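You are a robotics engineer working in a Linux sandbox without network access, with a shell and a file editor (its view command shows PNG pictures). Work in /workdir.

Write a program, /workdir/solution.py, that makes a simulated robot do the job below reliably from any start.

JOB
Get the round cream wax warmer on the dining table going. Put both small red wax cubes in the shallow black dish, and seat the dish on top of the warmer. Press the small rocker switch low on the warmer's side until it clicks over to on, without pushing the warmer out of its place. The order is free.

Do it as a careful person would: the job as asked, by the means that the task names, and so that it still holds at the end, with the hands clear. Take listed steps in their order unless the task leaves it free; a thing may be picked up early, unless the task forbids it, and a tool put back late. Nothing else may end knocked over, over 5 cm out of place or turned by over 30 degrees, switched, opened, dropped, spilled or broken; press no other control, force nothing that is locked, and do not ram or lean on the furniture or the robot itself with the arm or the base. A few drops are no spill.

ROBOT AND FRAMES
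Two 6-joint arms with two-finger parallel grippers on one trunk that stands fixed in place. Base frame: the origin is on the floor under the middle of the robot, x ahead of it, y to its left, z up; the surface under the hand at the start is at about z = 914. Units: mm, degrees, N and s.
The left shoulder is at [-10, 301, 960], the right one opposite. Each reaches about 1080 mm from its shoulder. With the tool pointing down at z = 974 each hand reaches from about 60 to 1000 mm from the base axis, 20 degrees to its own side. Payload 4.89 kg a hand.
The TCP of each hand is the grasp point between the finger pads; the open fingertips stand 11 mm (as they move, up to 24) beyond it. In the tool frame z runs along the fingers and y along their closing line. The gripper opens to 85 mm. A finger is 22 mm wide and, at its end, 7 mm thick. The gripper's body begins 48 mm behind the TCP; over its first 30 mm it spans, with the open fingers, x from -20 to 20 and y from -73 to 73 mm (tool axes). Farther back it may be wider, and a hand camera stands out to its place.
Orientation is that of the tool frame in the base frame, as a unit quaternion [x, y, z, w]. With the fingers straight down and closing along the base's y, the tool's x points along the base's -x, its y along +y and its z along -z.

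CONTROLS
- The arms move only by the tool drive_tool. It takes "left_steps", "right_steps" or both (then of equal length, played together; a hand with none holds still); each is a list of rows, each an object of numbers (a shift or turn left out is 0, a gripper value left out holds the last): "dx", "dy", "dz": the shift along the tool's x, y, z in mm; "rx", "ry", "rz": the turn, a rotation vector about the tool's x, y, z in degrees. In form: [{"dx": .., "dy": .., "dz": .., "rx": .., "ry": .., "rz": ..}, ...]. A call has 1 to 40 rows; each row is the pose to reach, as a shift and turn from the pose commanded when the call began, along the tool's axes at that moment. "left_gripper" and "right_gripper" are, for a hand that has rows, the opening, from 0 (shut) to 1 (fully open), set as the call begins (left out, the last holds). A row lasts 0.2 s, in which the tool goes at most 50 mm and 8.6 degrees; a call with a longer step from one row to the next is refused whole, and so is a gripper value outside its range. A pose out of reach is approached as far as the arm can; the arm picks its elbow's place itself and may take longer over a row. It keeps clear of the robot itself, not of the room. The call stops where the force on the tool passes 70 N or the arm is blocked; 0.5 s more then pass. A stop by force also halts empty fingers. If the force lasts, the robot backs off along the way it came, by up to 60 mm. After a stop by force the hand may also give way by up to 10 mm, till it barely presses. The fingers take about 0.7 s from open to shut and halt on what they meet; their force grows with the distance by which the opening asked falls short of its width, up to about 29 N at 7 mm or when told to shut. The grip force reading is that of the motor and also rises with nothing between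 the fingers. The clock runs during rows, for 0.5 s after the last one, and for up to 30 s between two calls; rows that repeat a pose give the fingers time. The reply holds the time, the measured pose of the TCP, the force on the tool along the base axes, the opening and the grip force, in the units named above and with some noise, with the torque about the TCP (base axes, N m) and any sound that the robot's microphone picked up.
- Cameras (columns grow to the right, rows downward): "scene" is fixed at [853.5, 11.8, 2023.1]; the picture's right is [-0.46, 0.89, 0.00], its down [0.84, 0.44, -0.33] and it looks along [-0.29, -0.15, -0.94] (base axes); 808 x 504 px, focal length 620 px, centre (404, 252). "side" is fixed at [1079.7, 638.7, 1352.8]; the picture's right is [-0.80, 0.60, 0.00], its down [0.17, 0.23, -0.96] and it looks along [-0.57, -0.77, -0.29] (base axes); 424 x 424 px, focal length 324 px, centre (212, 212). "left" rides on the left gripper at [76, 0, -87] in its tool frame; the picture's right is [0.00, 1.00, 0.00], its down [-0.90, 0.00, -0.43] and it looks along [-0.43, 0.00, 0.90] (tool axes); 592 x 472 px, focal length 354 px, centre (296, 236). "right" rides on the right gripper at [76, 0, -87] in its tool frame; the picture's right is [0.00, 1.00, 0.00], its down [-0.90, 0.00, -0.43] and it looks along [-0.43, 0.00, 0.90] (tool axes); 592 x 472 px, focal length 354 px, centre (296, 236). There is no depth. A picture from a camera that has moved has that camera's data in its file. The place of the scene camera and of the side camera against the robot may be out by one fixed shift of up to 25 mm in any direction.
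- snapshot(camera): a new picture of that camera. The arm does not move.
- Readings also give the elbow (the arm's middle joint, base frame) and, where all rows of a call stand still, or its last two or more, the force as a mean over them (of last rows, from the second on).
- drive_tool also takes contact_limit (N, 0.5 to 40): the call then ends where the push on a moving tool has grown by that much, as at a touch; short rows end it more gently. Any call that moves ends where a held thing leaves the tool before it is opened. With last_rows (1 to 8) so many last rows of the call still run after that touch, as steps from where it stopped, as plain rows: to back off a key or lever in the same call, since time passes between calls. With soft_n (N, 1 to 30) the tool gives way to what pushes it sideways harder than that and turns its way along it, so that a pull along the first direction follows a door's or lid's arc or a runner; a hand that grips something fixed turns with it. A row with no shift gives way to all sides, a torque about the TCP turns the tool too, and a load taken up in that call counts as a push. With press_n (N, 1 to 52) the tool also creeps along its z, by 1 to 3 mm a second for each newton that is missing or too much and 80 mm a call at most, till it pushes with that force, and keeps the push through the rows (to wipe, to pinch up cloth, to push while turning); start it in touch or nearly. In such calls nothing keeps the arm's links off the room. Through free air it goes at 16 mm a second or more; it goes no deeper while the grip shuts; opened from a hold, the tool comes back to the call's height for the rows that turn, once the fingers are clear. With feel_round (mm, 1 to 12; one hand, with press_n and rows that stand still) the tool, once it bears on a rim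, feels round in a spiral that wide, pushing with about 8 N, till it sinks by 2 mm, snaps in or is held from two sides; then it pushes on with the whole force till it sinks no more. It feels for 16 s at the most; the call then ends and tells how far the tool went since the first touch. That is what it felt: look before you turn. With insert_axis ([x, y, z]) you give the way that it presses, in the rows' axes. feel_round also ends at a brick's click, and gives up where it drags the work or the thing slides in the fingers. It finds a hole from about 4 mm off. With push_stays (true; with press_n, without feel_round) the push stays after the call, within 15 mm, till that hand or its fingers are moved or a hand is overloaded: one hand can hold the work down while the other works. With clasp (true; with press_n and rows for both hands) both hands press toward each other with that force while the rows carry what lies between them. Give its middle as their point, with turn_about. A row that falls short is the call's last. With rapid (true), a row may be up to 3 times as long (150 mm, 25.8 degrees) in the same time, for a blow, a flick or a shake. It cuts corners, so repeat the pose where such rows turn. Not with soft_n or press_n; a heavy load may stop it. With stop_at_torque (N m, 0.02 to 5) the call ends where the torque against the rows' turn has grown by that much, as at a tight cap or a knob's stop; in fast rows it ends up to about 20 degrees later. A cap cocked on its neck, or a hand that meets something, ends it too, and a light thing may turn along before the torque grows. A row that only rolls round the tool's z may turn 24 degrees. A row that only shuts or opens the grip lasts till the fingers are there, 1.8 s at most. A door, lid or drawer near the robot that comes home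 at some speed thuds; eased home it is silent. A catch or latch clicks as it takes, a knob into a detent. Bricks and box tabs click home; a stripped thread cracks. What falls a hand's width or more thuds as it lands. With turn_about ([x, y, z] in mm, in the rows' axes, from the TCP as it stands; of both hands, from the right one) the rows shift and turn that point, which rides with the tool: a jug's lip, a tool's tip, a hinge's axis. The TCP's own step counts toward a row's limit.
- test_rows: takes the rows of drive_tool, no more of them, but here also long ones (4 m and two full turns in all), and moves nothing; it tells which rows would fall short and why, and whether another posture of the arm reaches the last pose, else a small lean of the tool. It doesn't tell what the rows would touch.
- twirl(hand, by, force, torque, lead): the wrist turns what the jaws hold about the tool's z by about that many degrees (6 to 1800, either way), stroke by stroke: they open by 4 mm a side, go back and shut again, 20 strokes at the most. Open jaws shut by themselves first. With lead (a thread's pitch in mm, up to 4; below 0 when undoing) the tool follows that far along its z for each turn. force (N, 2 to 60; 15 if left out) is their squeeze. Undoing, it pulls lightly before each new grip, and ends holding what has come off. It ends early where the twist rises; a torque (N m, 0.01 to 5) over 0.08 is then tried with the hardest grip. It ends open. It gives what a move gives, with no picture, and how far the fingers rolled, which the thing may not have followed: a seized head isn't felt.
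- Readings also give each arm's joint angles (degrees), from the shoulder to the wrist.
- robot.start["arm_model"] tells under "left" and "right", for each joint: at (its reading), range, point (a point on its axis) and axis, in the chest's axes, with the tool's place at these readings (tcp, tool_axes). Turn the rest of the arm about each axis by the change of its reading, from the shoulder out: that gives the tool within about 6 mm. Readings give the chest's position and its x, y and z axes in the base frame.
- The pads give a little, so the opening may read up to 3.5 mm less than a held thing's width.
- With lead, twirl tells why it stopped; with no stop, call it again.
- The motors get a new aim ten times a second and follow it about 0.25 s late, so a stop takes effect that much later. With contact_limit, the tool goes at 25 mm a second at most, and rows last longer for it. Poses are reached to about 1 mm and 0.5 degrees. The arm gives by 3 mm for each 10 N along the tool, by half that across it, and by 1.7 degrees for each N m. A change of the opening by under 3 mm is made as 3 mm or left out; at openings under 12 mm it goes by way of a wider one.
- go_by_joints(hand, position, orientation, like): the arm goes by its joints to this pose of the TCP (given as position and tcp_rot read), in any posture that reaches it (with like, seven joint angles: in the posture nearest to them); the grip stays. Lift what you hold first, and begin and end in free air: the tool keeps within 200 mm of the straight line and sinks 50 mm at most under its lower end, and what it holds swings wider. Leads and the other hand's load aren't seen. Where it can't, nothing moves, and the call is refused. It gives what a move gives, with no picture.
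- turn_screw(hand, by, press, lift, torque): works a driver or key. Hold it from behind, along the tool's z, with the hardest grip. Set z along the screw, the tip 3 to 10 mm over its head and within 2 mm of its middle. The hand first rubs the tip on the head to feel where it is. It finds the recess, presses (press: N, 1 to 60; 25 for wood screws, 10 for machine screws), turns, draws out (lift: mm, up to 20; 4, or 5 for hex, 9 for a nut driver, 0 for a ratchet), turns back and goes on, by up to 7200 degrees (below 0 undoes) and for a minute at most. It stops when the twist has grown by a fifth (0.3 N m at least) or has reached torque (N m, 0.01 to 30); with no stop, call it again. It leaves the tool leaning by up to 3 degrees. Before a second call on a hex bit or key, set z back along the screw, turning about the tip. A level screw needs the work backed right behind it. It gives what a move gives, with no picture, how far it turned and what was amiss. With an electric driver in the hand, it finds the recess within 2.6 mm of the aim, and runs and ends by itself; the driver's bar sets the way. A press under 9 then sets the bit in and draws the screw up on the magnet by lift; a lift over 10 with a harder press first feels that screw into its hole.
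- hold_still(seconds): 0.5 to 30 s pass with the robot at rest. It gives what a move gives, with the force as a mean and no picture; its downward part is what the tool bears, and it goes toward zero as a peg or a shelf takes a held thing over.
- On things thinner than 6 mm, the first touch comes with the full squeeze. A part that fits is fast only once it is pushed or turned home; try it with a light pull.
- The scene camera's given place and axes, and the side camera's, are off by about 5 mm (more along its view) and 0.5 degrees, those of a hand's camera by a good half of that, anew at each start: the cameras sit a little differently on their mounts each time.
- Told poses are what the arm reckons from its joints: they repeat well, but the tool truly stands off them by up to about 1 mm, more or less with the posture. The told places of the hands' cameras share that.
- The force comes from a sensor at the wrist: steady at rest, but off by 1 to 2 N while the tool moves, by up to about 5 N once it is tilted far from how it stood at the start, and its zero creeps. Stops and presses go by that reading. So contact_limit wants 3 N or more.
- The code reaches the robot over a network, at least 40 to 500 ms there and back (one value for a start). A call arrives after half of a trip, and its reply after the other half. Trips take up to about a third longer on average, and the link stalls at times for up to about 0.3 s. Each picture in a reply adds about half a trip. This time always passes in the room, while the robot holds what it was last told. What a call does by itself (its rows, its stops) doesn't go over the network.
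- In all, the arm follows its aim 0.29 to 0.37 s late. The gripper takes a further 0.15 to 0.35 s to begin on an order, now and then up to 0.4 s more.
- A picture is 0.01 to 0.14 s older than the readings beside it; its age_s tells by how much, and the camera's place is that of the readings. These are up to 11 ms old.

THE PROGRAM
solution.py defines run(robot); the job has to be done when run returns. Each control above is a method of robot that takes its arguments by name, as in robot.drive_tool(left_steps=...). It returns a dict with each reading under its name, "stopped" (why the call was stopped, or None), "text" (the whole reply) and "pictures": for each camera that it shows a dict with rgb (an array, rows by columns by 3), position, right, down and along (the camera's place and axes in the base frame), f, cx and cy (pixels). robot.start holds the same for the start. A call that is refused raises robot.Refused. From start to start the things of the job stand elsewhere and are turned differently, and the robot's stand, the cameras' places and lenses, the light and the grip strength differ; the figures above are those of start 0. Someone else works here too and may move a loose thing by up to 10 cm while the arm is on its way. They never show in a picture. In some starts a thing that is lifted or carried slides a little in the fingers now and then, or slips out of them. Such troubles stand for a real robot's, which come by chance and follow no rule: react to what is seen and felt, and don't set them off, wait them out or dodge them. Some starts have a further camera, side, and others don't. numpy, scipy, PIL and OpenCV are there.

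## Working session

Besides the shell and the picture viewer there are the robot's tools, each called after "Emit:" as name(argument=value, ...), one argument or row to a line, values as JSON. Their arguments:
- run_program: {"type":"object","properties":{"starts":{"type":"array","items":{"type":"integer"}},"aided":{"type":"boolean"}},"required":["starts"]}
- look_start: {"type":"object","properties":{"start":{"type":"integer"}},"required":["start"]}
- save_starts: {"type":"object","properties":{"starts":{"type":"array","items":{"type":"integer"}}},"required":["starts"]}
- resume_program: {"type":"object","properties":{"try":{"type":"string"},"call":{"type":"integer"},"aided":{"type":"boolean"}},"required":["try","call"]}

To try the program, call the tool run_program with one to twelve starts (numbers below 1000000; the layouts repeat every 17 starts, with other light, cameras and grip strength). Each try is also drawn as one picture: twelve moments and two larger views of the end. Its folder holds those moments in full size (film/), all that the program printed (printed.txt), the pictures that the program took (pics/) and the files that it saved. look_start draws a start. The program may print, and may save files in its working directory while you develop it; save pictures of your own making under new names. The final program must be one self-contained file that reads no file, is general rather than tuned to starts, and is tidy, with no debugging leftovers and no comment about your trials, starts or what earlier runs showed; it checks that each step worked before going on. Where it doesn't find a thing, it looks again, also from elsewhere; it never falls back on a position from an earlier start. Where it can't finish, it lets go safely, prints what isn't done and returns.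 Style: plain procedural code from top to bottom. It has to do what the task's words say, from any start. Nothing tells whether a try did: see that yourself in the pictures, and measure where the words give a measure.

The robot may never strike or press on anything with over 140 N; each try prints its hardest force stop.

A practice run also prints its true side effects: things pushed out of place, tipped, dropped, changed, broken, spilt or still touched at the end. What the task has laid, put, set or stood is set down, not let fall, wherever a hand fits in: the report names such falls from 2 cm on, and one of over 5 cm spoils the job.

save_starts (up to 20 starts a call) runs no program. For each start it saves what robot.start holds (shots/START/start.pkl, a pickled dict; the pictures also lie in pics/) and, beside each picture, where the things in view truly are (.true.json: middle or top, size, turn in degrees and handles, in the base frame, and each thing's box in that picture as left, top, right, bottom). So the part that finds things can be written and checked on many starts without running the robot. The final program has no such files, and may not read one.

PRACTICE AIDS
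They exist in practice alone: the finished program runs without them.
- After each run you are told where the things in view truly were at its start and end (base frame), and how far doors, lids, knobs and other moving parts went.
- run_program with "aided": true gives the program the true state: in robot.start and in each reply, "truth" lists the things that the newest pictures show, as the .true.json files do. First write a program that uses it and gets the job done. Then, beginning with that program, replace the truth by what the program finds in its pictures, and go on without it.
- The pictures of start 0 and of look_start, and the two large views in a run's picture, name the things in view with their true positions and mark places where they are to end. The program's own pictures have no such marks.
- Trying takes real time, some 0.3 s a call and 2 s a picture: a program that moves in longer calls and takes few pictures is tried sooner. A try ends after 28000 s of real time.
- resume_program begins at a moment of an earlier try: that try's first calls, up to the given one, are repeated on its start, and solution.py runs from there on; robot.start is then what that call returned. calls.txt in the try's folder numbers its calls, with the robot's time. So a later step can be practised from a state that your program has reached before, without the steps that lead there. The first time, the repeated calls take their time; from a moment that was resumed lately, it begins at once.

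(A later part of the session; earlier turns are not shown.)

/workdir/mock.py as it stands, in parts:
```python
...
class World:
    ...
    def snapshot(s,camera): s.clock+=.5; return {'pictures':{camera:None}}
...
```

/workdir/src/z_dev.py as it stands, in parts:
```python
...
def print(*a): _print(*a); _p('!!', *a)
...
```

View /tmp/a.jpg

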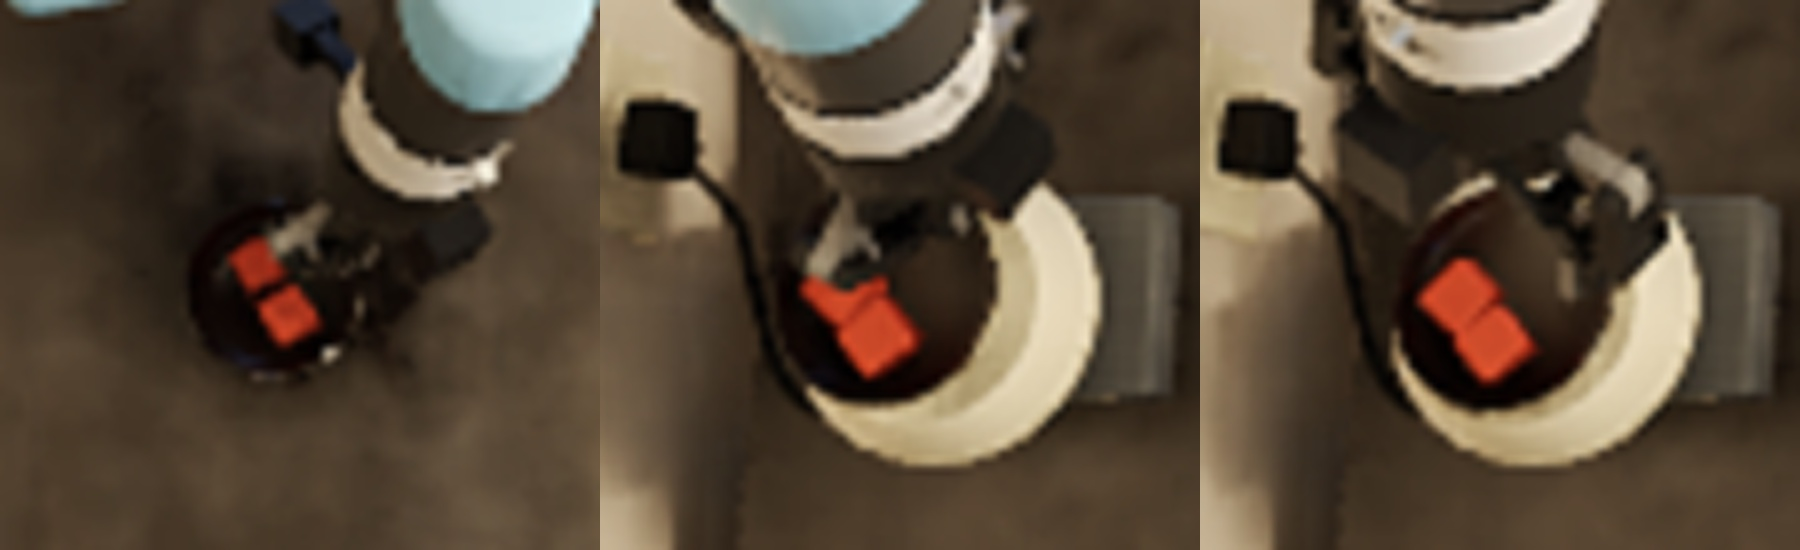

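```bash
cd /workdir && cp solution.py solution_v1.py && cat > solution.py <<'EOF'
def run(robot):
    s = robot.start
    print({k: s[k] for k in ('clock','right_position','right_tcp_rot','right_opening','right_ft_force','right_torque','right_joint angles') if k in s}, s.get('stopped'), s.get('heard'))
    o = robot.snapshot(camera='right')
    for t in o.get('truth', []):
        if t['name'] in ('wax cube', 'wax dish'):
            print(t)
EOF
```

```text
(no output)
```

Emit:
resume_program(
  try="019_start103",
  call=48,
  aided=true,
)

```text
start 103: the program ran to its end; ended at 90 s after 1 calls; force stops 0; side effects: wax dish is still touched; picture: runs/021_start103/film.png
truly, at the start (base frame, mm): wax cube middle [507.0, 155.0, 923.0], turned -41.0 degrees; wax dish middle [716.0, -201.0, 924.0], turned -143.0 degrees; wax cube middle [635.0, -92.0, 923.0], turned 137.0 degrees; wax warmer middle [900.0, -480.0, 1022.0], turned -170.0 degrees; wax warmer switch middle [839.0, -458.0, 1005.0], turned to -0.0 degrees (shut 0.0, open 40.0); wax warmer plug middle [820.0, -638.0, 1000.0], turned 180.0 degrees; pocket change tin lid middle [893.0, -475.0, 973.0], turned to -0.0 degrees (shut 0.0, open 108.0)
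truly, at the end (base frame, mm): wax cube middle [727.0, -195.0, 958.0], turned -63.0 degrees; wax dish middle [714.0, -202.0, 955.0], turned -147.0 degrees; wax cube middle [701.0, -209.0, 958.0], turned 117.0 degrees; wax warmer middle [900.0, -480.0, 1022.0], turned -170.0 degrees; pillar candle middle [1055.0, -200.0, 959.0], turned 90.0 degrees; pocket change tin lid middle [893.0, -475.0, 973.0], turned to -0.0 degrees (shut 0.0, open 108.0); pocket change tin middle [891.0, -475.0, 941.0], turned 90.0 degrees
truly, parts that move: wax warmer switch turns from 0 (shut) to 40 (open) degrees: -0 at the start, -0 to -0 on the way, -0 at the end; pocket change tin lid turns from 0 (shut) to 108 (open) degrees: -0 at the start, -0 to -0 on the way, -0 at the end
{'clock': 90.2, 'right_position': [693.2, -162.8, 975.9], 'right_tcp_rot': [-0.257, 0.96, -0.108, 0.029], 'right_opening': 5.2, 'right_ft_force': [0.7, 0.9, -1.2], 'right_torque': [-0.11, 0.1, -0.04], 'right_joint angles': [15.3, 27.4, 0.0, 82.1, 112.9, 102.5, -15.2]} None None
{'name': 'wax cube', 'centre': [727.0, -195.0, 958.0], 'size': [24.0, 24.0, 18.0], 'yaw': -63.0, 'tilt': 2, 'foot_top_z': [949.0, 967.0]}
{'name': 'wax dish', 'centre': [714.0, -202.0, 955.0], 'size': [92.0, 88.0, 20.0], 'yaw': -147.0, 'tilt': 2, 'foot_top_z': [944.0, 967.0]}
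{'name': 'wax cube', 'centre': [701.0, -209.0, 958.0], 'size': [24.0, 24.0, 18.0], 'yaw': 117.0, 'tilt': 2, 'foot_top_z': [949.0, 967.0]}
```

Emit:
resume_program(
  try="019_start103",
  call=49,
  aided=true,
)

```text
start 103: the program ran to its end; ended at 94 s after 1 calls; force stops 0; side effects: wax dish is still touched; picture: runs/022_start103/film.png
truly, at the start (base frame, mm): wax cube middle [507.0, 155.0, 923.0], turned -41.0 degrees; wax dish middle [716.0, -201.0, 924.0], turned -143.0 degrees; wax cube middle [635.0, -92.0, 923.0], turned 137.0 degrees; wax warmer middle [900.0, -480.0, 1022.0], turned -170.0 degrees; wax warmer switch middle [839.0, -458.0, 1005.0], turned to -0.0 degrees (shut 0.0, open 40.0); wax warmer plug middle [820.0, -638.0, 1000.0], turned 180.0 degrees; pocket change tin lid middle [893.0, -475.0, 973.0], turned to -0.0 degrees (shut 0.0, open 108.0)
truly, at the end (base frame, mm): wax cube middle [762.0, -397.0, 959.0], turned -46.0 degrees; wax dish middle [744.0, -400.0, 955.0], turned -117.0 degrees; wax cube middle [750.0, -419.0, 958.0], turned 134.0 degrees; wax warmer middle [900.0, -480.0, 1022.0], turned -170.0 degrees; pocket change tin lid middle [893.0, -475.0, 973.0], turned to -0.0 degrees (shut 0.0, open 108.0); pocket change tin middle [891.0, -475.0, 941.0], turned 90.0 degrees; wax warmer plug middle [820.0, -638.0, 1000.0], turned 180.0 degrees; wax warmer cord middle [887.0, -588.0, 960.0]; pillar candle middle [1055.0, -200.0, 959.0], turned 90.0 degrees
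truly, parts that move: wax warmer switch turns from 0 (shut) to 40 (open) degrees: -0 at the start, -0 to -0 on the way, -0 at the end; pocket change tin lid turns from 0 (shut) to 108 (open) degrees: -0 at the start, -0 to -0 on the way, -0 at the end
{'clock': 93.8, 'right_position': [705.6, -375.3, 975.5], 'right_tcp_rot': [-0.495, 0.862, -0.096, 0.058], 'right_opening': 5.2, 'right_ft_force': [1.7, 1.1, -0.4], 'right_torque': [-0.11, 0.27, -0.07], 'right_joint angles': [-6.1, 18.8, 0.0, 97.1, 127.8, 95.0, -66.4]} None None
{'name': 'wax cube', 'centre': [762.0, -397.0, 959.0], 'size': [24.0, 24.0, 18.0], 'yaw': -46.0, 'tilt': 7, 'foot_top_z': [948.0, 970.0]}
{'name': 'wax dish', 'centre': [744.0, -400.0, 955.0], 'size': [92.0, 88.0, 20.0], 'yaw': -117.0, 'tilt': 1, 'foot_top_z': [944.0, 967.0]}
{'name': 'wax cube', 'centre': [750.0, -419.0, 958.0], 'size': [24.0, 24.0, 18.0], 'yaw': 134.0, 'tilt': 1, 'foot_top_z': [949.0, 968.0]}
```

Emit:
resume_program(
  try="019_start103",
  call=50,
  aided=true,
)

```text
start 103: the program ran to its end; ended at 97 s after 1 calls; force stops 0; side effects: wax dish is still touched; picture: runs/023_start103/film.png
truly, at the start (base frame, mm): wax cube middle [507.0, 155.0, 923.0], turned -41.0 degrees; wax dish middle [716.0, -201.0, 924.0], turned -143.0 degrees; wax cube middle [635.0, -92.0, 923.0], turned 137.0 degrees; wax warmer middle [900.0, -480.0, 1022.0], turned -170.0 degrees; wax warmer switch middle [839.0, -458.0, 1005.0], turned to -0.0 degrees (shut 0.0, open 40.0); wax warmer plug middle [820.0, -638.0, 1000.0], turned 180.0 degrees; pocket change tin lid middle [893.0, -475.0, 973.0], turned to -0.0 degrees (shut 0.0, open 108.0)
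truly, at the end (base frame, mm): wax cube middle [762.0, -397.0, 1108.0], turned -46.0 degrees; wax dish middle [743.0, -400.0, 1104.0], turned -117.0 degrees; wax cube middle [749.0, -419.0, 1107.0], turned 134.0 degrees; wax warmer middle [900.0, -480.0, 1022.0], turned -170.0 degrees; pocket change tin lid middle [893.0, -475.0, 973.0], turned to -0.0 degrees (shut 0.0, open 108.0); pocket change tin middle [891.0, -475.0, 941.0], turned 90.0 degrees; wax warmer plug middle [820.0, -638.0, 1000.0], turned 180.0 degrees; wax warmer cord middle [887.0, -588.0, 960.0]; pillar candle middle [1055.0, -200.0, 959.0], turned 90.0 degrees
truly, parts that move: wax warmer switch turns from 0 (shut) to 40 (open) degrees: -0 at the start, -0 to -0 on the way, -0 at the end; pocket change tin lid turns from 0 (shut) to 108 (open) degrees: -0 at the start, -0 to -0 on the way, -0 at the end
{'clock': 96.5, 'right_position': [705.4, -375.2, 1124.2], 'right_tcp_rot': [-0.495, 0.862, -0.096, 0.058], 'right_opening': 5.2, 'right_ft_force': [0.8, 1.0, -0.9], 'right_torque': [-0.12, 0.12, -0.05], 'right_joint angles': [-6.1, 13.5, 0.0, 81.4, 106.8, 95.0, -66.4]} None None
{'name': 'wax cube', 'centre': [762.0, -397.0, 1108.0], 'size': [24.0, 24.0, 18.0], 'yaw': -46.0, 'tilt': 8, 'foot_top_z': [1097.0, 1119.0]}
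{'name': 'wax dish', 'centre': [743.0, -400.0, 1104.0], 'size': [92.0, 88.0, 20.0], 'yaw': -117.0, 'tilt': 1, 'foot_top_z': [1092.0, 1116.0]}
{'name': 'wax cube', 'centre': [749.0, -419.0, 1107.0], 'size': [24.0, 24.0, 18.0], 'yaw': 134.0, 'tilt': 1, 'foot_top_z': [1098.0, 1116.0]}
```

```bash
cd /workdir && cp solution_v1.py solution.py && md5sum solution.py && ls -d runs/02*_start103*
```

```text
fb13bc08e20c84881bd330b5468106e9  solution.py
runs/021_start103
runs/022_start103
runs/023_start103
```

Emit:
run_program(
  starts=[120,9137,10211,23456,34567,45678,56789,67890,78901,89012,90123,101234],
)

```text
start 120: the program ran to its end; ended at 200 s after 90 calls; force stops 0; side effects: none; picture: runs/024_start120/film.png
truly, at the start (base frame, mm): wax cube middle [507.0, 155.0, 923.0], turned -41.0 degrees; wax dish middle [716.0, -201.0, 924.0], turned -143.0 degrees; wax cube middle [635.0, -92.0, 923.0], turned 137.0 degrees; wax warmer middle [900.0, -480.0, 1022.0], turned -170.0 degrees; wax warmer switch middle [839.0, -458.0, 1005.0], turned to -0.0 degrees (shut 0.0, open 40.0)
truly, at the end (base frame, mm): wax cube middle [893.0, -496.0, 1080.0], turned 145.0 degrees; wax dish middle [901.0, -482.0, 1077.0], turned 60.0 degrees; wax cube middle [911.0, -470.0, 1080.0], turned -39.0 degrees; wax warmer middle [900.0, -480.0, 1022.0], turned -171.0 degrees; wax warmer switch middle [839.0, -457.0, 1009.0], turned to 40.0 degrees (shut 0.0, open 40.0); pocket change tin lid middle [893.0, -475.0, 973.0], turned to -0.0 degrees (shut 0.0, open 108.0); pocket change tin middle [891.0, -475.0, 941.0], turned 90.0 degrees; wax warmer plug middle [820.0, -638.0, 1000.0], turned 180.0 degrees; wax warmer cord middle [886.0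, -588.0, 960.0]; pillar candle middle [1055.0, -200.0, 959.0], turned 90.0 degrees
truly, parts that move: wax warmer switch turns from 0 (shut) to 40 (open) degrees: -0 at the start, -0 to 40 on the way, 40 at the end; pocket change tin lid turns from 0 (shut) to 108 (open) degrees: -0 at the start, -0 to -0 on the way, -0 at the end
Setback: the cube slipped out of the fingers
Done: the dish sits on the warmer with both cubes in it, and the warmer is on.

start 9137: the program ran to its end; ended at 161 s after 77 calls; force stops 0; side effects: none; picture: runs/024_start9137/film.png
truly, at the start (base frame, mm): wax cube middle [754.0, 163.0, 923.0], turned 82.0 degrees; wax dish middle [460.0, 105.0, 924.0], turned 69.0 degrees; wax cube middle [657.0, 63.0, 923.0], turned 62.0 degrees; wax warmer middle [900.0, -480.0, 1022.0], turned -170.0 degrees; wax warmer switch middle [839.0, -458.0, 1005.0], turned to -0.0 degrees (shut 0.0, open 40.0)
truly, at the end (base frame, mm): wax cube middle [888.0, -493.0, 1080.0], turned -23.0 degrees; wax dish middle [896.0, -478.0, 1077.0], turned -88.0 degrees; wax cube middle [902.0, -464.0, 1080.0], turned -23.0 degrees; wax warmer middle [900.0, -481.0, 1022.0], turned -170.0 degrees; wax warmer switch middle [839.0, -458.0, 1009.0], turned to 40.0 degrees (shut 0.0, open 40.0); pocket change tin lid middle [893.0, -475.0, 973.0], turned to -0.0 degrees (shut 0.0, open 108.0); pocket change tin middle [892.0, -475.0, 941.0], turned 90.0 degrees; wax warmer plug middle [820.0, -638.0, 1000.0], turned 180.0 degrees; wax warmer cord middle [887.0, -588.0, 960.0]
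truly, parts that move: wax warmer switch turns from 0 (shut) to 40 (open) degrees: -0 at the start, -0 to 40 on the way, 40 at the end; pocket change tin lid turns from 0 (shut) to 108 (open) degrees: -0 at the start, -0 to -0 on the way, -0 at the end
Done: the dish sits on the warmer with both cubes in it, and the warmer is on.

start 10211: the program ran to its end; ended at 141 s after 71 calls; force stops 0; side effects: none; picture: runs/024_start10211/film.png
truly, at the start (base frame, mm): wax cube middle [601.0, -46.0, 923.0], turned 34.0 degrees; wax dish middle [619.0, -218.0, 924.0], turned -150.0 degrees; wax cube middle [761.0, -23.0, 923.0], turned -52.0 degrees; wax warmer middle [900.0, -480.0, 1022.0], turned -170.0 degrees
truly, at the end (base frame, mm): wax cube middle [903.0, -496.0, 1080.0], turned 55.0 degrees; wax dish middle [899.0, -480.0, 1077.0], turned -121.0 degrees; wax cube middle [915.0, -475.0, 1080.0], turned -34.0 degrees; wax warmer middle [901.0, -481.0, 1022.0], turned -171.0 degrees; wax warmer switch middle [840.0, -458.0, 1009.0], turned to 40.0 degrees (shut 0.0, open 40.0); pocket change tin lid middle [893.0, -475.0, 973.0], turned to -0.0 degrees (shut 0.0, open 108.0); pocket change tin middle [891.0, -475.0, 941.0], turned 90.0 degrees; wax warmer plug middle [820.0, -638.0, 1000.0], turned -180.0 degrees; wax warmer cord middle [887.0, -589.0, 960.0]; pillar candle middle [1100.0, -302.0, 959.0], turned 90.0 degrees
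truly, parts that move: pocket change tin lid turns from 0 (shut) to 108 (open) degrees: -0 at the start, -0 to -0 on the way, -0 at the end; wax warmer switch turns from 0 (shut) to 40 (open) degrees: -0 at the start, -0 to 40 on the way, 40 at the end
Done: the dish sits on the warmer with both cubes in it, and the warmer is on.

start 23456: the program ran to its end; ended at 157 s after 71 calls; force stops 0; side effects: none; picture: runs/024_start23456/film.png
truly, at the start (base frame, mm): wax cube middle [640.0, 165.0, 923.0], turned -25.0 degrees; wax dish middle [765.0, -190.0, 924.0], turned -124.0 degrees; wax cube middle [763.0, 15.0, 923.0], turned 134.0 degrees; wax warmer middle [900.0, -430.0, 1022.0], turned -170.0 degrees; wax warmer switch middle [839.0, -408.0, 1005.0], turned to -0.0 degrees (shut 0.0, open 40.0); wax warmer plug middle [820.0, -588.0, 1000.0], turned -180.0 degrees
truly, at the end (base frame, mm): wax cube middle [908.0, -415.0, 1080.0], turned -29.0 degrees; wax dish middle [901.0, -429.0, 1077.0], turned -92.0 degrees; wax cube middle [892.0, -443.0, 1080.0], turned 152.0 degrees; wax warmer middle [901.0, -430.0, 1022.0], turned -171.0 degrees; wax warmer switch middle [840.0, -407.0, 1009.0], turned to 40.0 degrees (shut 0.0, open 40.0); pocket change tin lid middle [894.0, -425.0, 973.0], turned to -0.0 degrees (shut 0.0, open 108.0); pocket change tin middle [892.0, -425.0, 941.0], turned 90.0 degrees; wax warmer plug middle [820.0, -588.0, 1000.0], turned -180.0 degrees; wax warmer cord middle [887.0, -538.0, 960.0]; pillar candle middle [1100.0, -326.0, 959.0], turned 90.0 degrees
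truly, parts that move: wax warmer switch turns from 0 (shut) to 40 (open) degrees: -0 at the start, -0 to 40 on the way, 40 at the end; pocket change tin lid turns from 0 (shut) to 108 (open) degrees: -0 at the start, -0 to -0 on the way, -0 at the end
Done: the dish sits on the warmer with both cubes in it, and the warmer is on.

start 34567: the program ran to its end; ended at 145 s after 75 calls; force stops 0; side effects: none; picture: runs/024_start34567/film.png
truly, at the start (base frame, mm): wax cube middle [640.0, -99.0, 923.0], turned 152.0 degrees; wax dish middle [703.0, -200.0, 924.0], turned 113.0 degrees; wax cube middle [752.0, 142.0, 923.0], turned 25.0 degrees; wax warmer middle [900.0, -480.0, 1022.0], turned -170.0 degrees; wax warmer switch middle [839.0, -458.0, 1005.0], turned to -0.0 degrees (shut 0.0, open 40.0)
truly, at the end (base frame, mm): wax cube middle [913.0, -468.0, 1080.0], turned 54.0 degrees; wax dish middle [902.0, -481.0, 1077.0], turned -28.0 degrees; wax cube middle [895.0, -495.0, 1080.0], turned -125.0 degrees; wax warmer middle [901.0, -481.0, 1022.0], turned -171.0 degrees; wax warmer switch middle [840.0, -458.0, 1009.0], turned to 40.0 degrees (shut 0.0, open 40.0); pocket change tin lid middle [893.0, -475.0, 973.0], turned to -0.0 degrees (shut 0.0, open 108.0); pocket change tin middle [891.0, -475.0, 941.0], turned 90.0 degrees; wax warmer plug middle [820.0, -638.0, 1000.0], turned -180.0 degrees; wax warmer cord middle [887.0, -589.0, 960.0]
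truly, parts that move: wax warmer switch turns from 0 (shut) to 40 (open) degrees: -0 at the start, -0 to 40 on the way, 40 at the end; pocket change tin lid turns from 0 (shut) to 108 (open) degrees: -0 at the start, -0 to -0 on the way, -0 at the end
Done: the dish sits on the warmer with both cubes in it, and the warmer is on.

start 45678: the program ran to its end; ended at 161 s after 71 calls; force stops 0; side effects: none; picture: runs/024_start45678/film.png
truly, at the start (base frame, mm): wax cube middle [467.0, -50.0, 923.0], turned -97.0 degrees; wax dish middle [774.0, -276.0, 924.0], turned 112.0 degrees; wax cube middle [641.0, -272.0, 923.0], turned -128.0 degrees; wax warmer middle [900.0, -430.0, 1022.0], turned -170.0 degrees; wax warmer switch middle [839.0, -408.0, 1005.0], turned to -0.0 degrees (shut 0.0, open 40.0)
truly, at the end (base frame, mm): wax cube middle [898.0, -443.0, 1080.0], turned 169.0 degrees; wax dish middle [900.0, -429.0, 1077.0], turned 10.0 degrees; wax cube middle [904.0, -412.0, 1080.0], turned 169.0 degrees; wax warmer middle [901.0, -430.0, 1022.0], turned -170.0 degrees; wax warmer switch middle [840.0, -408.0, 1009.0], turned to 40.0 degrees (shut 0.0, open 40.0); pocket change tin lid middle [893.0, -425.0, 973.0], turned to -0.0 degrees (shut 0.0, open 108.0); pocket change tin middle [891.0, -425.0, 941.0], turned 90.0 degrees; wax warmer plug middle [820.0, -588.0, 1000.0], turned -180.0 degrees; wax warmer cord middle [887.0, -538.0, 960.0]; pillar candle middle [1100.0, -322.0, 959.0], turned 90.0 degrees
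truly, parts that move: wax warmer switch turns from 0 (shut) to 40 (open) degrees: -0 at the start, -0 to 40 on the way, 40 at the end; pocket change tin lid turns from 0 (shut) to 108 (open) degrees: -0 at the start, -0 to -0 on the way, -0 at the end
Done: the dish sits on the warmer with both cubes in it, and the warmer is on.

start 56789: the program ran to its end; ended at 161 s after 73 calls; force stops 0; side effects: none; picture: runs/024_start56789/film.png
truly, at the start (base frame, mm): wax cube middle [691.0, -133.0, 923.0], turned 10.0 degrees; wax dish middle [529.0, -78.0, 924.0], turned 53.0 degrees; wax cube middle [827.0, 253.0, 923.0], turned -124.0 degrees; wax warmer middle [850.0, -480.0, 1022.0], turned -170.0 degrees; wax warmer switch middle [789.0, -458.0, 1005.0], turned to -0.0 degrees (shut 0.0, open 40.0)
truly, at the end (base frame, mm): wax cube middle [857.0, -465.0, 1080.0], turned -107.0 degrees; wax dish middle [851.0, -480.0, 1077.0], turned -85.0 degrees; wax cube middle [847.0, -495.0, 1080.0], turned 164.0 degrees; wax warmer middle [851.0, -481.0, 1022.0], turned -170.0 degrees; wax warmer switch middle [790.0, -458.0, 1009.0], turned to 40.0 degrees (shut 0.0, open 40.0); pocket change tin lid middle [844.0, -475.0, 973.0], turned to -0.0 degrees (shut 0.0, open 108.0); pocket change tin middle [842.0, -475.0, 941.0], turned 90.0 degrees; wax warmer plug middle [770.0, -638.0, 1000.0], turned 180.0 degrees; wax warmer cord middle [837.0, -588.0, 960.0]
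truly, parts that move: wax warmer switch turns from 0 (shut) to 40 (open) degrees: -0 at the start, -0 to 40 on the way, 40 at the end; pocket change tin lid turns from 0 (shut) to 108 (open) degrees: -0 at the start, -0 to -0 on the way, -0 at the end
Done: the dish sits on the warmer with both cubes in it, and the warmer is on.

start 67890: the program ran to its end; ended at 153 s after 73 calls; force stops 0; side effects: none; picture: runs/024_start67890/film.png
truly, at the start (base frame, mm): wax cube middle [691.0, -133.0, 923.0], turned 10.0 degrees; wax dish middle [529.0, -78.0, 924.0], turned 53.0 degrees; wax cube middle [827.0, 253.0, 923.0], turned -124.0 degrees; wax warmer middle [850.0, -480.0, 1022.0], turned -170.0 degrees; wax warmer switch middle [789.0, -458.0, 1005.0], turned to -0.0 degrees (shut 0.0, open 40.0)
truly, at the end (base frame, mm): wax cube middle [859.0, -465.0, 1080.0], turned -107.0 degrees; wax dish middle [852.0, -479.0, 1077.0], turned -85.0 degrees; wax cube middle [849.0, -495.0, 1080.0], turned 163.0 degrees; wax warmer middle [851.0, -480.0, 1022.0], turned -171.0 degrees; wax warmer switch middle [790.0, -457.0, 1009.0], turned to 40.0 degrees (shut 0.0, open 40.0); pocket change tin lid middle [843.0, -475.0, 973.0], turned to -0.0 degrees (shut 0.0, open 108.0); pocket change tin middle [842.0, -475.0, 941.0], turned 90.0 degrees; wax warmer plug middle [770.0, -638.0, 1000.0], turned 180.0 degrees; wax warmer cord middle [837.0, -588.0, 960.0]
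truly, parts that move: wax warmer switch turns from 0 (shut) to 40 (open) degrees: -0 at the start, -0 to 40 on the way, 40 at the end; pocket change tin lid turns from 0 (shut) to 108 (open) degrees: -0 at the start, -0 to -0 on the way, -0 at the end
Done: the dish sits on the warmer with both cubes in it, and the warmer is on.

start 78901: the program ran to its end; ended at 246 s after 100 calls; force stops 0; side effects: none; picture: runs/024_start78901/film.png
truly, at the start (base frame, mm): wax cube middle [812.0, 272.0, 923.0], turned -153.0 degrees; wax dish middle [785.0, 157.0, 924.0], turned -103.0 degrees; wax cube middle [626.0, -11.0, 923.0], turned -145.0 degrees; wax warmer middle [900.0, -430.0, 1022.0], turned -170.0 degrees; wax warmer switch middle [839.0, -408.0, 1005.0], turned to -0.0 degrees (shut 0.0, open 40.0)
truly, at the end (base frame, mm): wax cube middle [899.0, -443.0, 1080.0], turned 65.0 degrees; wax dish middle [903.0, -428.0, 1077.0], turned 176.0 degrees; wax cube middle [913.0, -416.0, 1080.0], turned 150.0 degrees; wax warmer middle [901.0, -431.0, 1022.0], turned -172.0 degrees; wax warmer switch middle [841.0, -407.0, 1009.0], turned to 40.0 degrees (shut 0.0, open 40.0); pocket change tin lid middle [893.0, -425.0, 973.0], turned to -0.0 degrees (shut 0.0, open 108.0); pocket change tin middle [891.0, -425.0, 941.0], turned 90.0 degrees; wax warmer plug middle [820.0, -588.0, 1000.0], turned -180.0 degrees; wax warmer cord middle [886.0, -539.0, 960.0]
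truly, parts that move: wax warmer switch turns from 0 (shut) to 40 (open) degrees: -0 at the start, -0 to 40 on the way, 40 at the end; pocket change tin lid turns from 0 (shut) to 108 (open) degrees: -0 at the start, -0 to -0 on the way, -0 at the end
Setback: the dish slipped out of the fingers
Done: the dish sits on the warmer with both cubes in it, and the warmer is on.

start 89012: the program ran to its end; ended at 194 s after 90 calls; force stops 0; side effects: none; picture: runs/024_start89012/film.png
truly, at the start (base frame, mm): wax cube middle [640.0, 131.0, 923.0], turned 80.0 degrees; wax dish middle [431.0, 189.0, 924.0], turned 132.0 degrees; wax cube middle [664.0, 54.0, 923.0], turned 126.0 degrees; wax warmer middle [850.0, -430.0, 1022.0], turned -170.0 degrees; wax warmer switch middle [789.0, -408.0, 1005.0], turned to -0.0 degrees (shut 0.0, open 40.0)
truly, at the end (base frame, mm): wax cube middle [843.0, -444.0, 1080.0], turned 149.0 degrees; wax dish middle [850.0, -430.0, 1077.0], turned 132.0 degrees; wax cube middle [859.0, -416.0, 1080.0], turned 150.0 degrees; wax warmer middle [850.0, -430.0, 1022.0], turned -171.0 degrees; wax warmer switch middle [789.0, -407.0, 1009.0], turned to 40.0 degrees (shut 0.0, open 40.0); pocket change tin lid middle [844.0, -425.0, 973.0], turned to -0.0 degrees (shut 0.0, open 108.0); pocket change tin middle [842.0, -425.0, 941.0], turned 90.0 degrees; wax warmer plug middle [770.0, -588.0, 1000.0], turned 180.0 degrees; wax warmer cord middle [837.0, -538.0, 960.0]
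truly, parts that move: wax warmer switch turns from 0 (shut) to 40 (open) degrees: -0 at the start, -0 to 40 on the way, 40 at the end; pocket change tin lid turns from 0 (shut) to 108 (open) degrees: -0 at the start, -0 to -0 on the way, -0 at the end
Setback: the cube slipped out of the fingers
Done: the dish sits on the warmer with both cubes in it, and the warmer is on.

start 90123: the program ran to its end; ended at 169 s after 79 calls; force stops 0; side effects: none; picture: runs/024_start90123/film.png
truly, at the start (base frame, mm): wax cube middle [640.0, -99.0, 923.0], turned 152.0 degrees; wax dish middle [703.0, -200.0, 924.0], turned 113.0 degrees; wax cube middle [752.0, 142.0, 923.0], turned 25.0 degrees; wax warmer middle [900.0, -480.0, 1022.0], turned -170.0 degrees; wax warmer switch middle [839.0, -458.0, 1005.0], turned to -0.0 degrees (shut 0.0, open 40.0)
truly, at the end (base frame, mm): wax cube middle [899.0, -498.0, 1080.0], turned 82.0 degrees; wax dish middle [900.0, -481.0, 1077.0], turned 0.0 degrees; wax cube middle [910.0, -468.0, 1080.0], turned -128.0 degrees; wax warmer middle [901.0, -481.0, 1022.0], turned -171.0 degrees; wax warmer switch middle [840.0, -458.0, 1009.0], turned to 40.0 degrees (shut 0.0, open 40.0); pocket change tin lid middle [893.0, -475.0, 973.0], turned to -0.0 degrees (shut 0.0, open 108.0); pocket change tin middle [891.0, -475.0, 941.0], turned 90.0 degrees; wax warmer plug middle [820.0, -638.0, 1000.0], turned -180.0 degrees; wax warmer cord middle [886.0, -589.0, 960.0]
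truly, parts that move: wax warmer switch turns from 0 (shut) to 40 (open) degrees: -0 at the start, -0 to 40 on the way, 40 at the end; pocket change tin lid turns from 0 (shut) to 108 (open) degrees: -0 at the start, -0 to -0 on the way, -0 at the end
Done: the dish sits on the warmer with both cubes in it, and the warmer is on.

start 101234: the program ran to its end; ended at 165 s after 71 calls; force stops 0; side effects: none; picture: runs/024_start101234/film.png
truly, at the start (base frame, mm): wax cube middle [467.0, -50.0, 923.0], turned -97.0 degrees; wax dish middle [774.0, -276.0, 924.0], turned 112.0 degrees; wax cube middle [641.0, -272.0, 923.0], turned -128.0 degrees; wax warmer middle [900.0, -430.0, 1022.0], turned -170.0 degrees
truly, at the end (base frame, mm): wax cube middle [890.0, -446.0, 1080.0], turned 147.0 degrees; wax dish middle [900.0, -432.0, 1077.0], turned -11.0 degrees; wax cube middle [907.0, -418.0, 1080.0], turned 147.0 degrees; wax warmer middle [902.0, -430.0, 1022.0], turned -171.0 degrees; wax warmer switch middle [841.0, -407.0, 1009.0], turned to 40.0 degrees (shut 0.0, open 40.0); pocket change tin lid middle [894.0, -425.0, 973.0], turned to -0.0 degrees (shut 0.0, open 108.0); pocket change tin middle [892.0, -425.0, 941.0], turned 90.0 degrees; wax warmer plug middle [820.0, -588.0, 1000.0], turned -180.0 degrees; wax warmer cord middle [887.0, -538.0, 960.0]; pillar candle middle [1100.0, -322.0, 959.0], turned 90.0 degrees
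truly, parts that move: pocket change tin lid turns from 0 (shut) to 108 (open) degrees: -0 at the start, -0 to -0 on the way, -0 at the end; wax warmer switch turns from 0 (shut) to 40 (open) degrees: -0 at the start, -0 to 40 on the way, 40 at the end
Done: the dish sits on the warmer with both cubes in it, and the warmer is on.
```

View /workdir/runs/024_start78901/film.png

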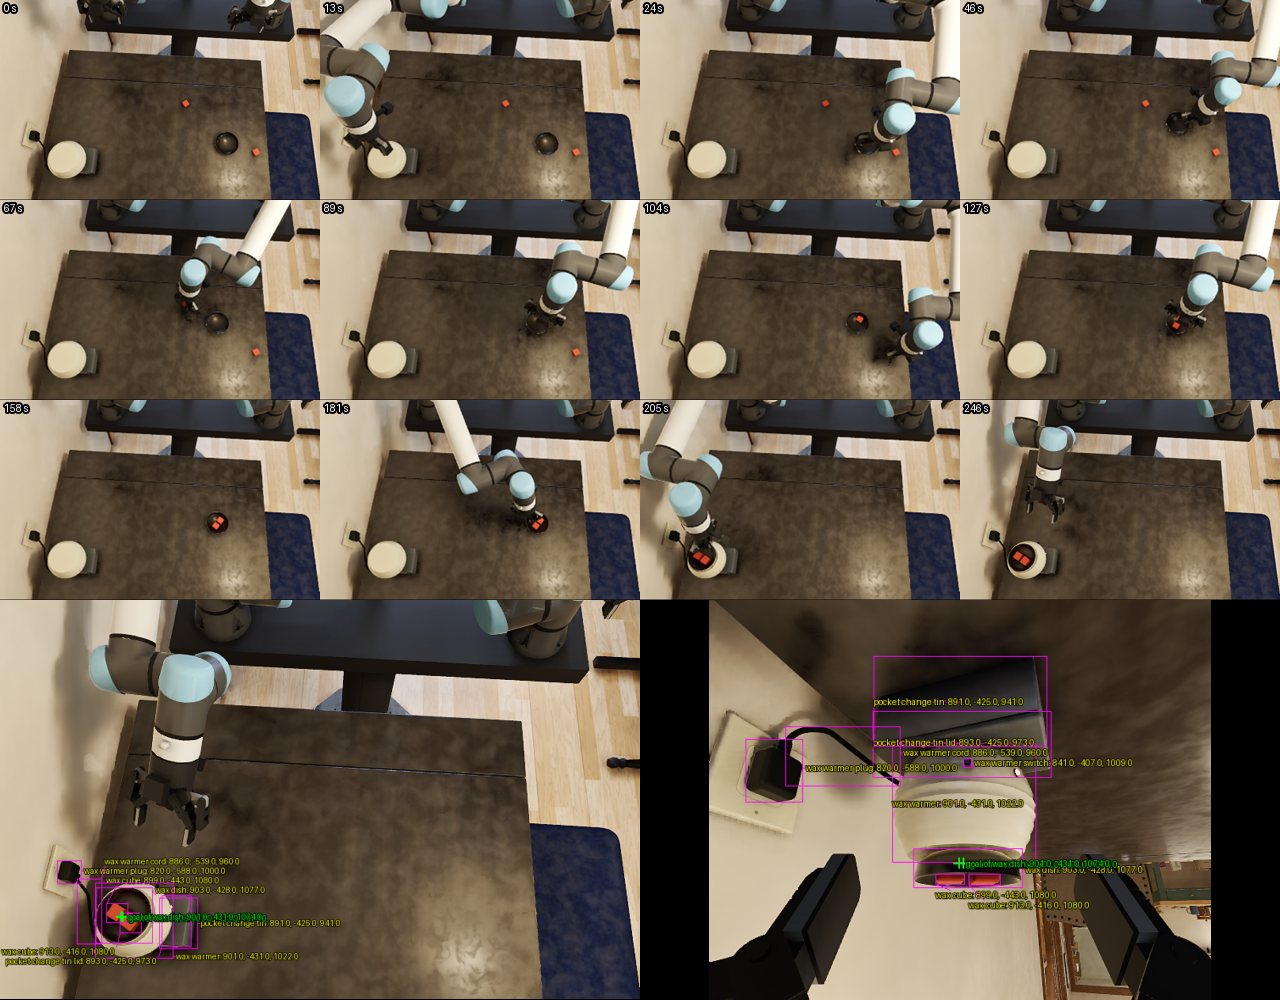

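```bash
cd /workdir && md5sum solution.py runs/019_start102/solution.py runs/020_start114/solution.py runs/024_start120/solution.py && grep -H Setback runs/019_*/printed.txt runs/020_*/printed.txt runs/024_*/printed.txt; grep -nE "truth|open\(|pickle|imwrite|sleep|np\.load" solution.py; grep -n "^import\|^from\|print(" solution.py
```

```text
fb13bc08e20c84881bd330b5468106e9  solution.py
fb13bc08e20c84881bd330b5468106e9  runs/019_start102/solution.py
fb13bc08e20c84881bd330b5468106e9  runs/020_start114/solution.py
fb13bc08e20c84881bd330b5468106e9  runs/024_start120/solution.py
runs/020_start3002/printed.txt:Setback: the cube slipped out of the fingers
runs/020_start5004/printed.txt:Setback: no hand can get at the dish
runs/024_start120/printed.txt:Setback: the cube slipped out of the fingers
runs/024_start78901/printed.txt:Setback: the dish slipped out of the fingers
runs/024_start89012/printed.txt:Setback: the cube slipped out of the fingers
7:import itertools
8:from types import SimpleNamespace
10:import cv2
11:import numpy as np
12:from scipy.ndimage import map_coordinates
13:from scipy.optimize import least_squares
14:from scipy.spatial.transform import Rotation
1210:            print(f"Setback: {trouble}")
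1214:            print(f"Setback while letting go: {trouble}")
1223:        print("Not done: putting both cubes in the dish and seating it on the warmer.")
1225:        print("Not done: switching the warmer on.")
1227:        print("Done: the dish sits on the warmer with both cubes in it, and the warmer is on.")
```

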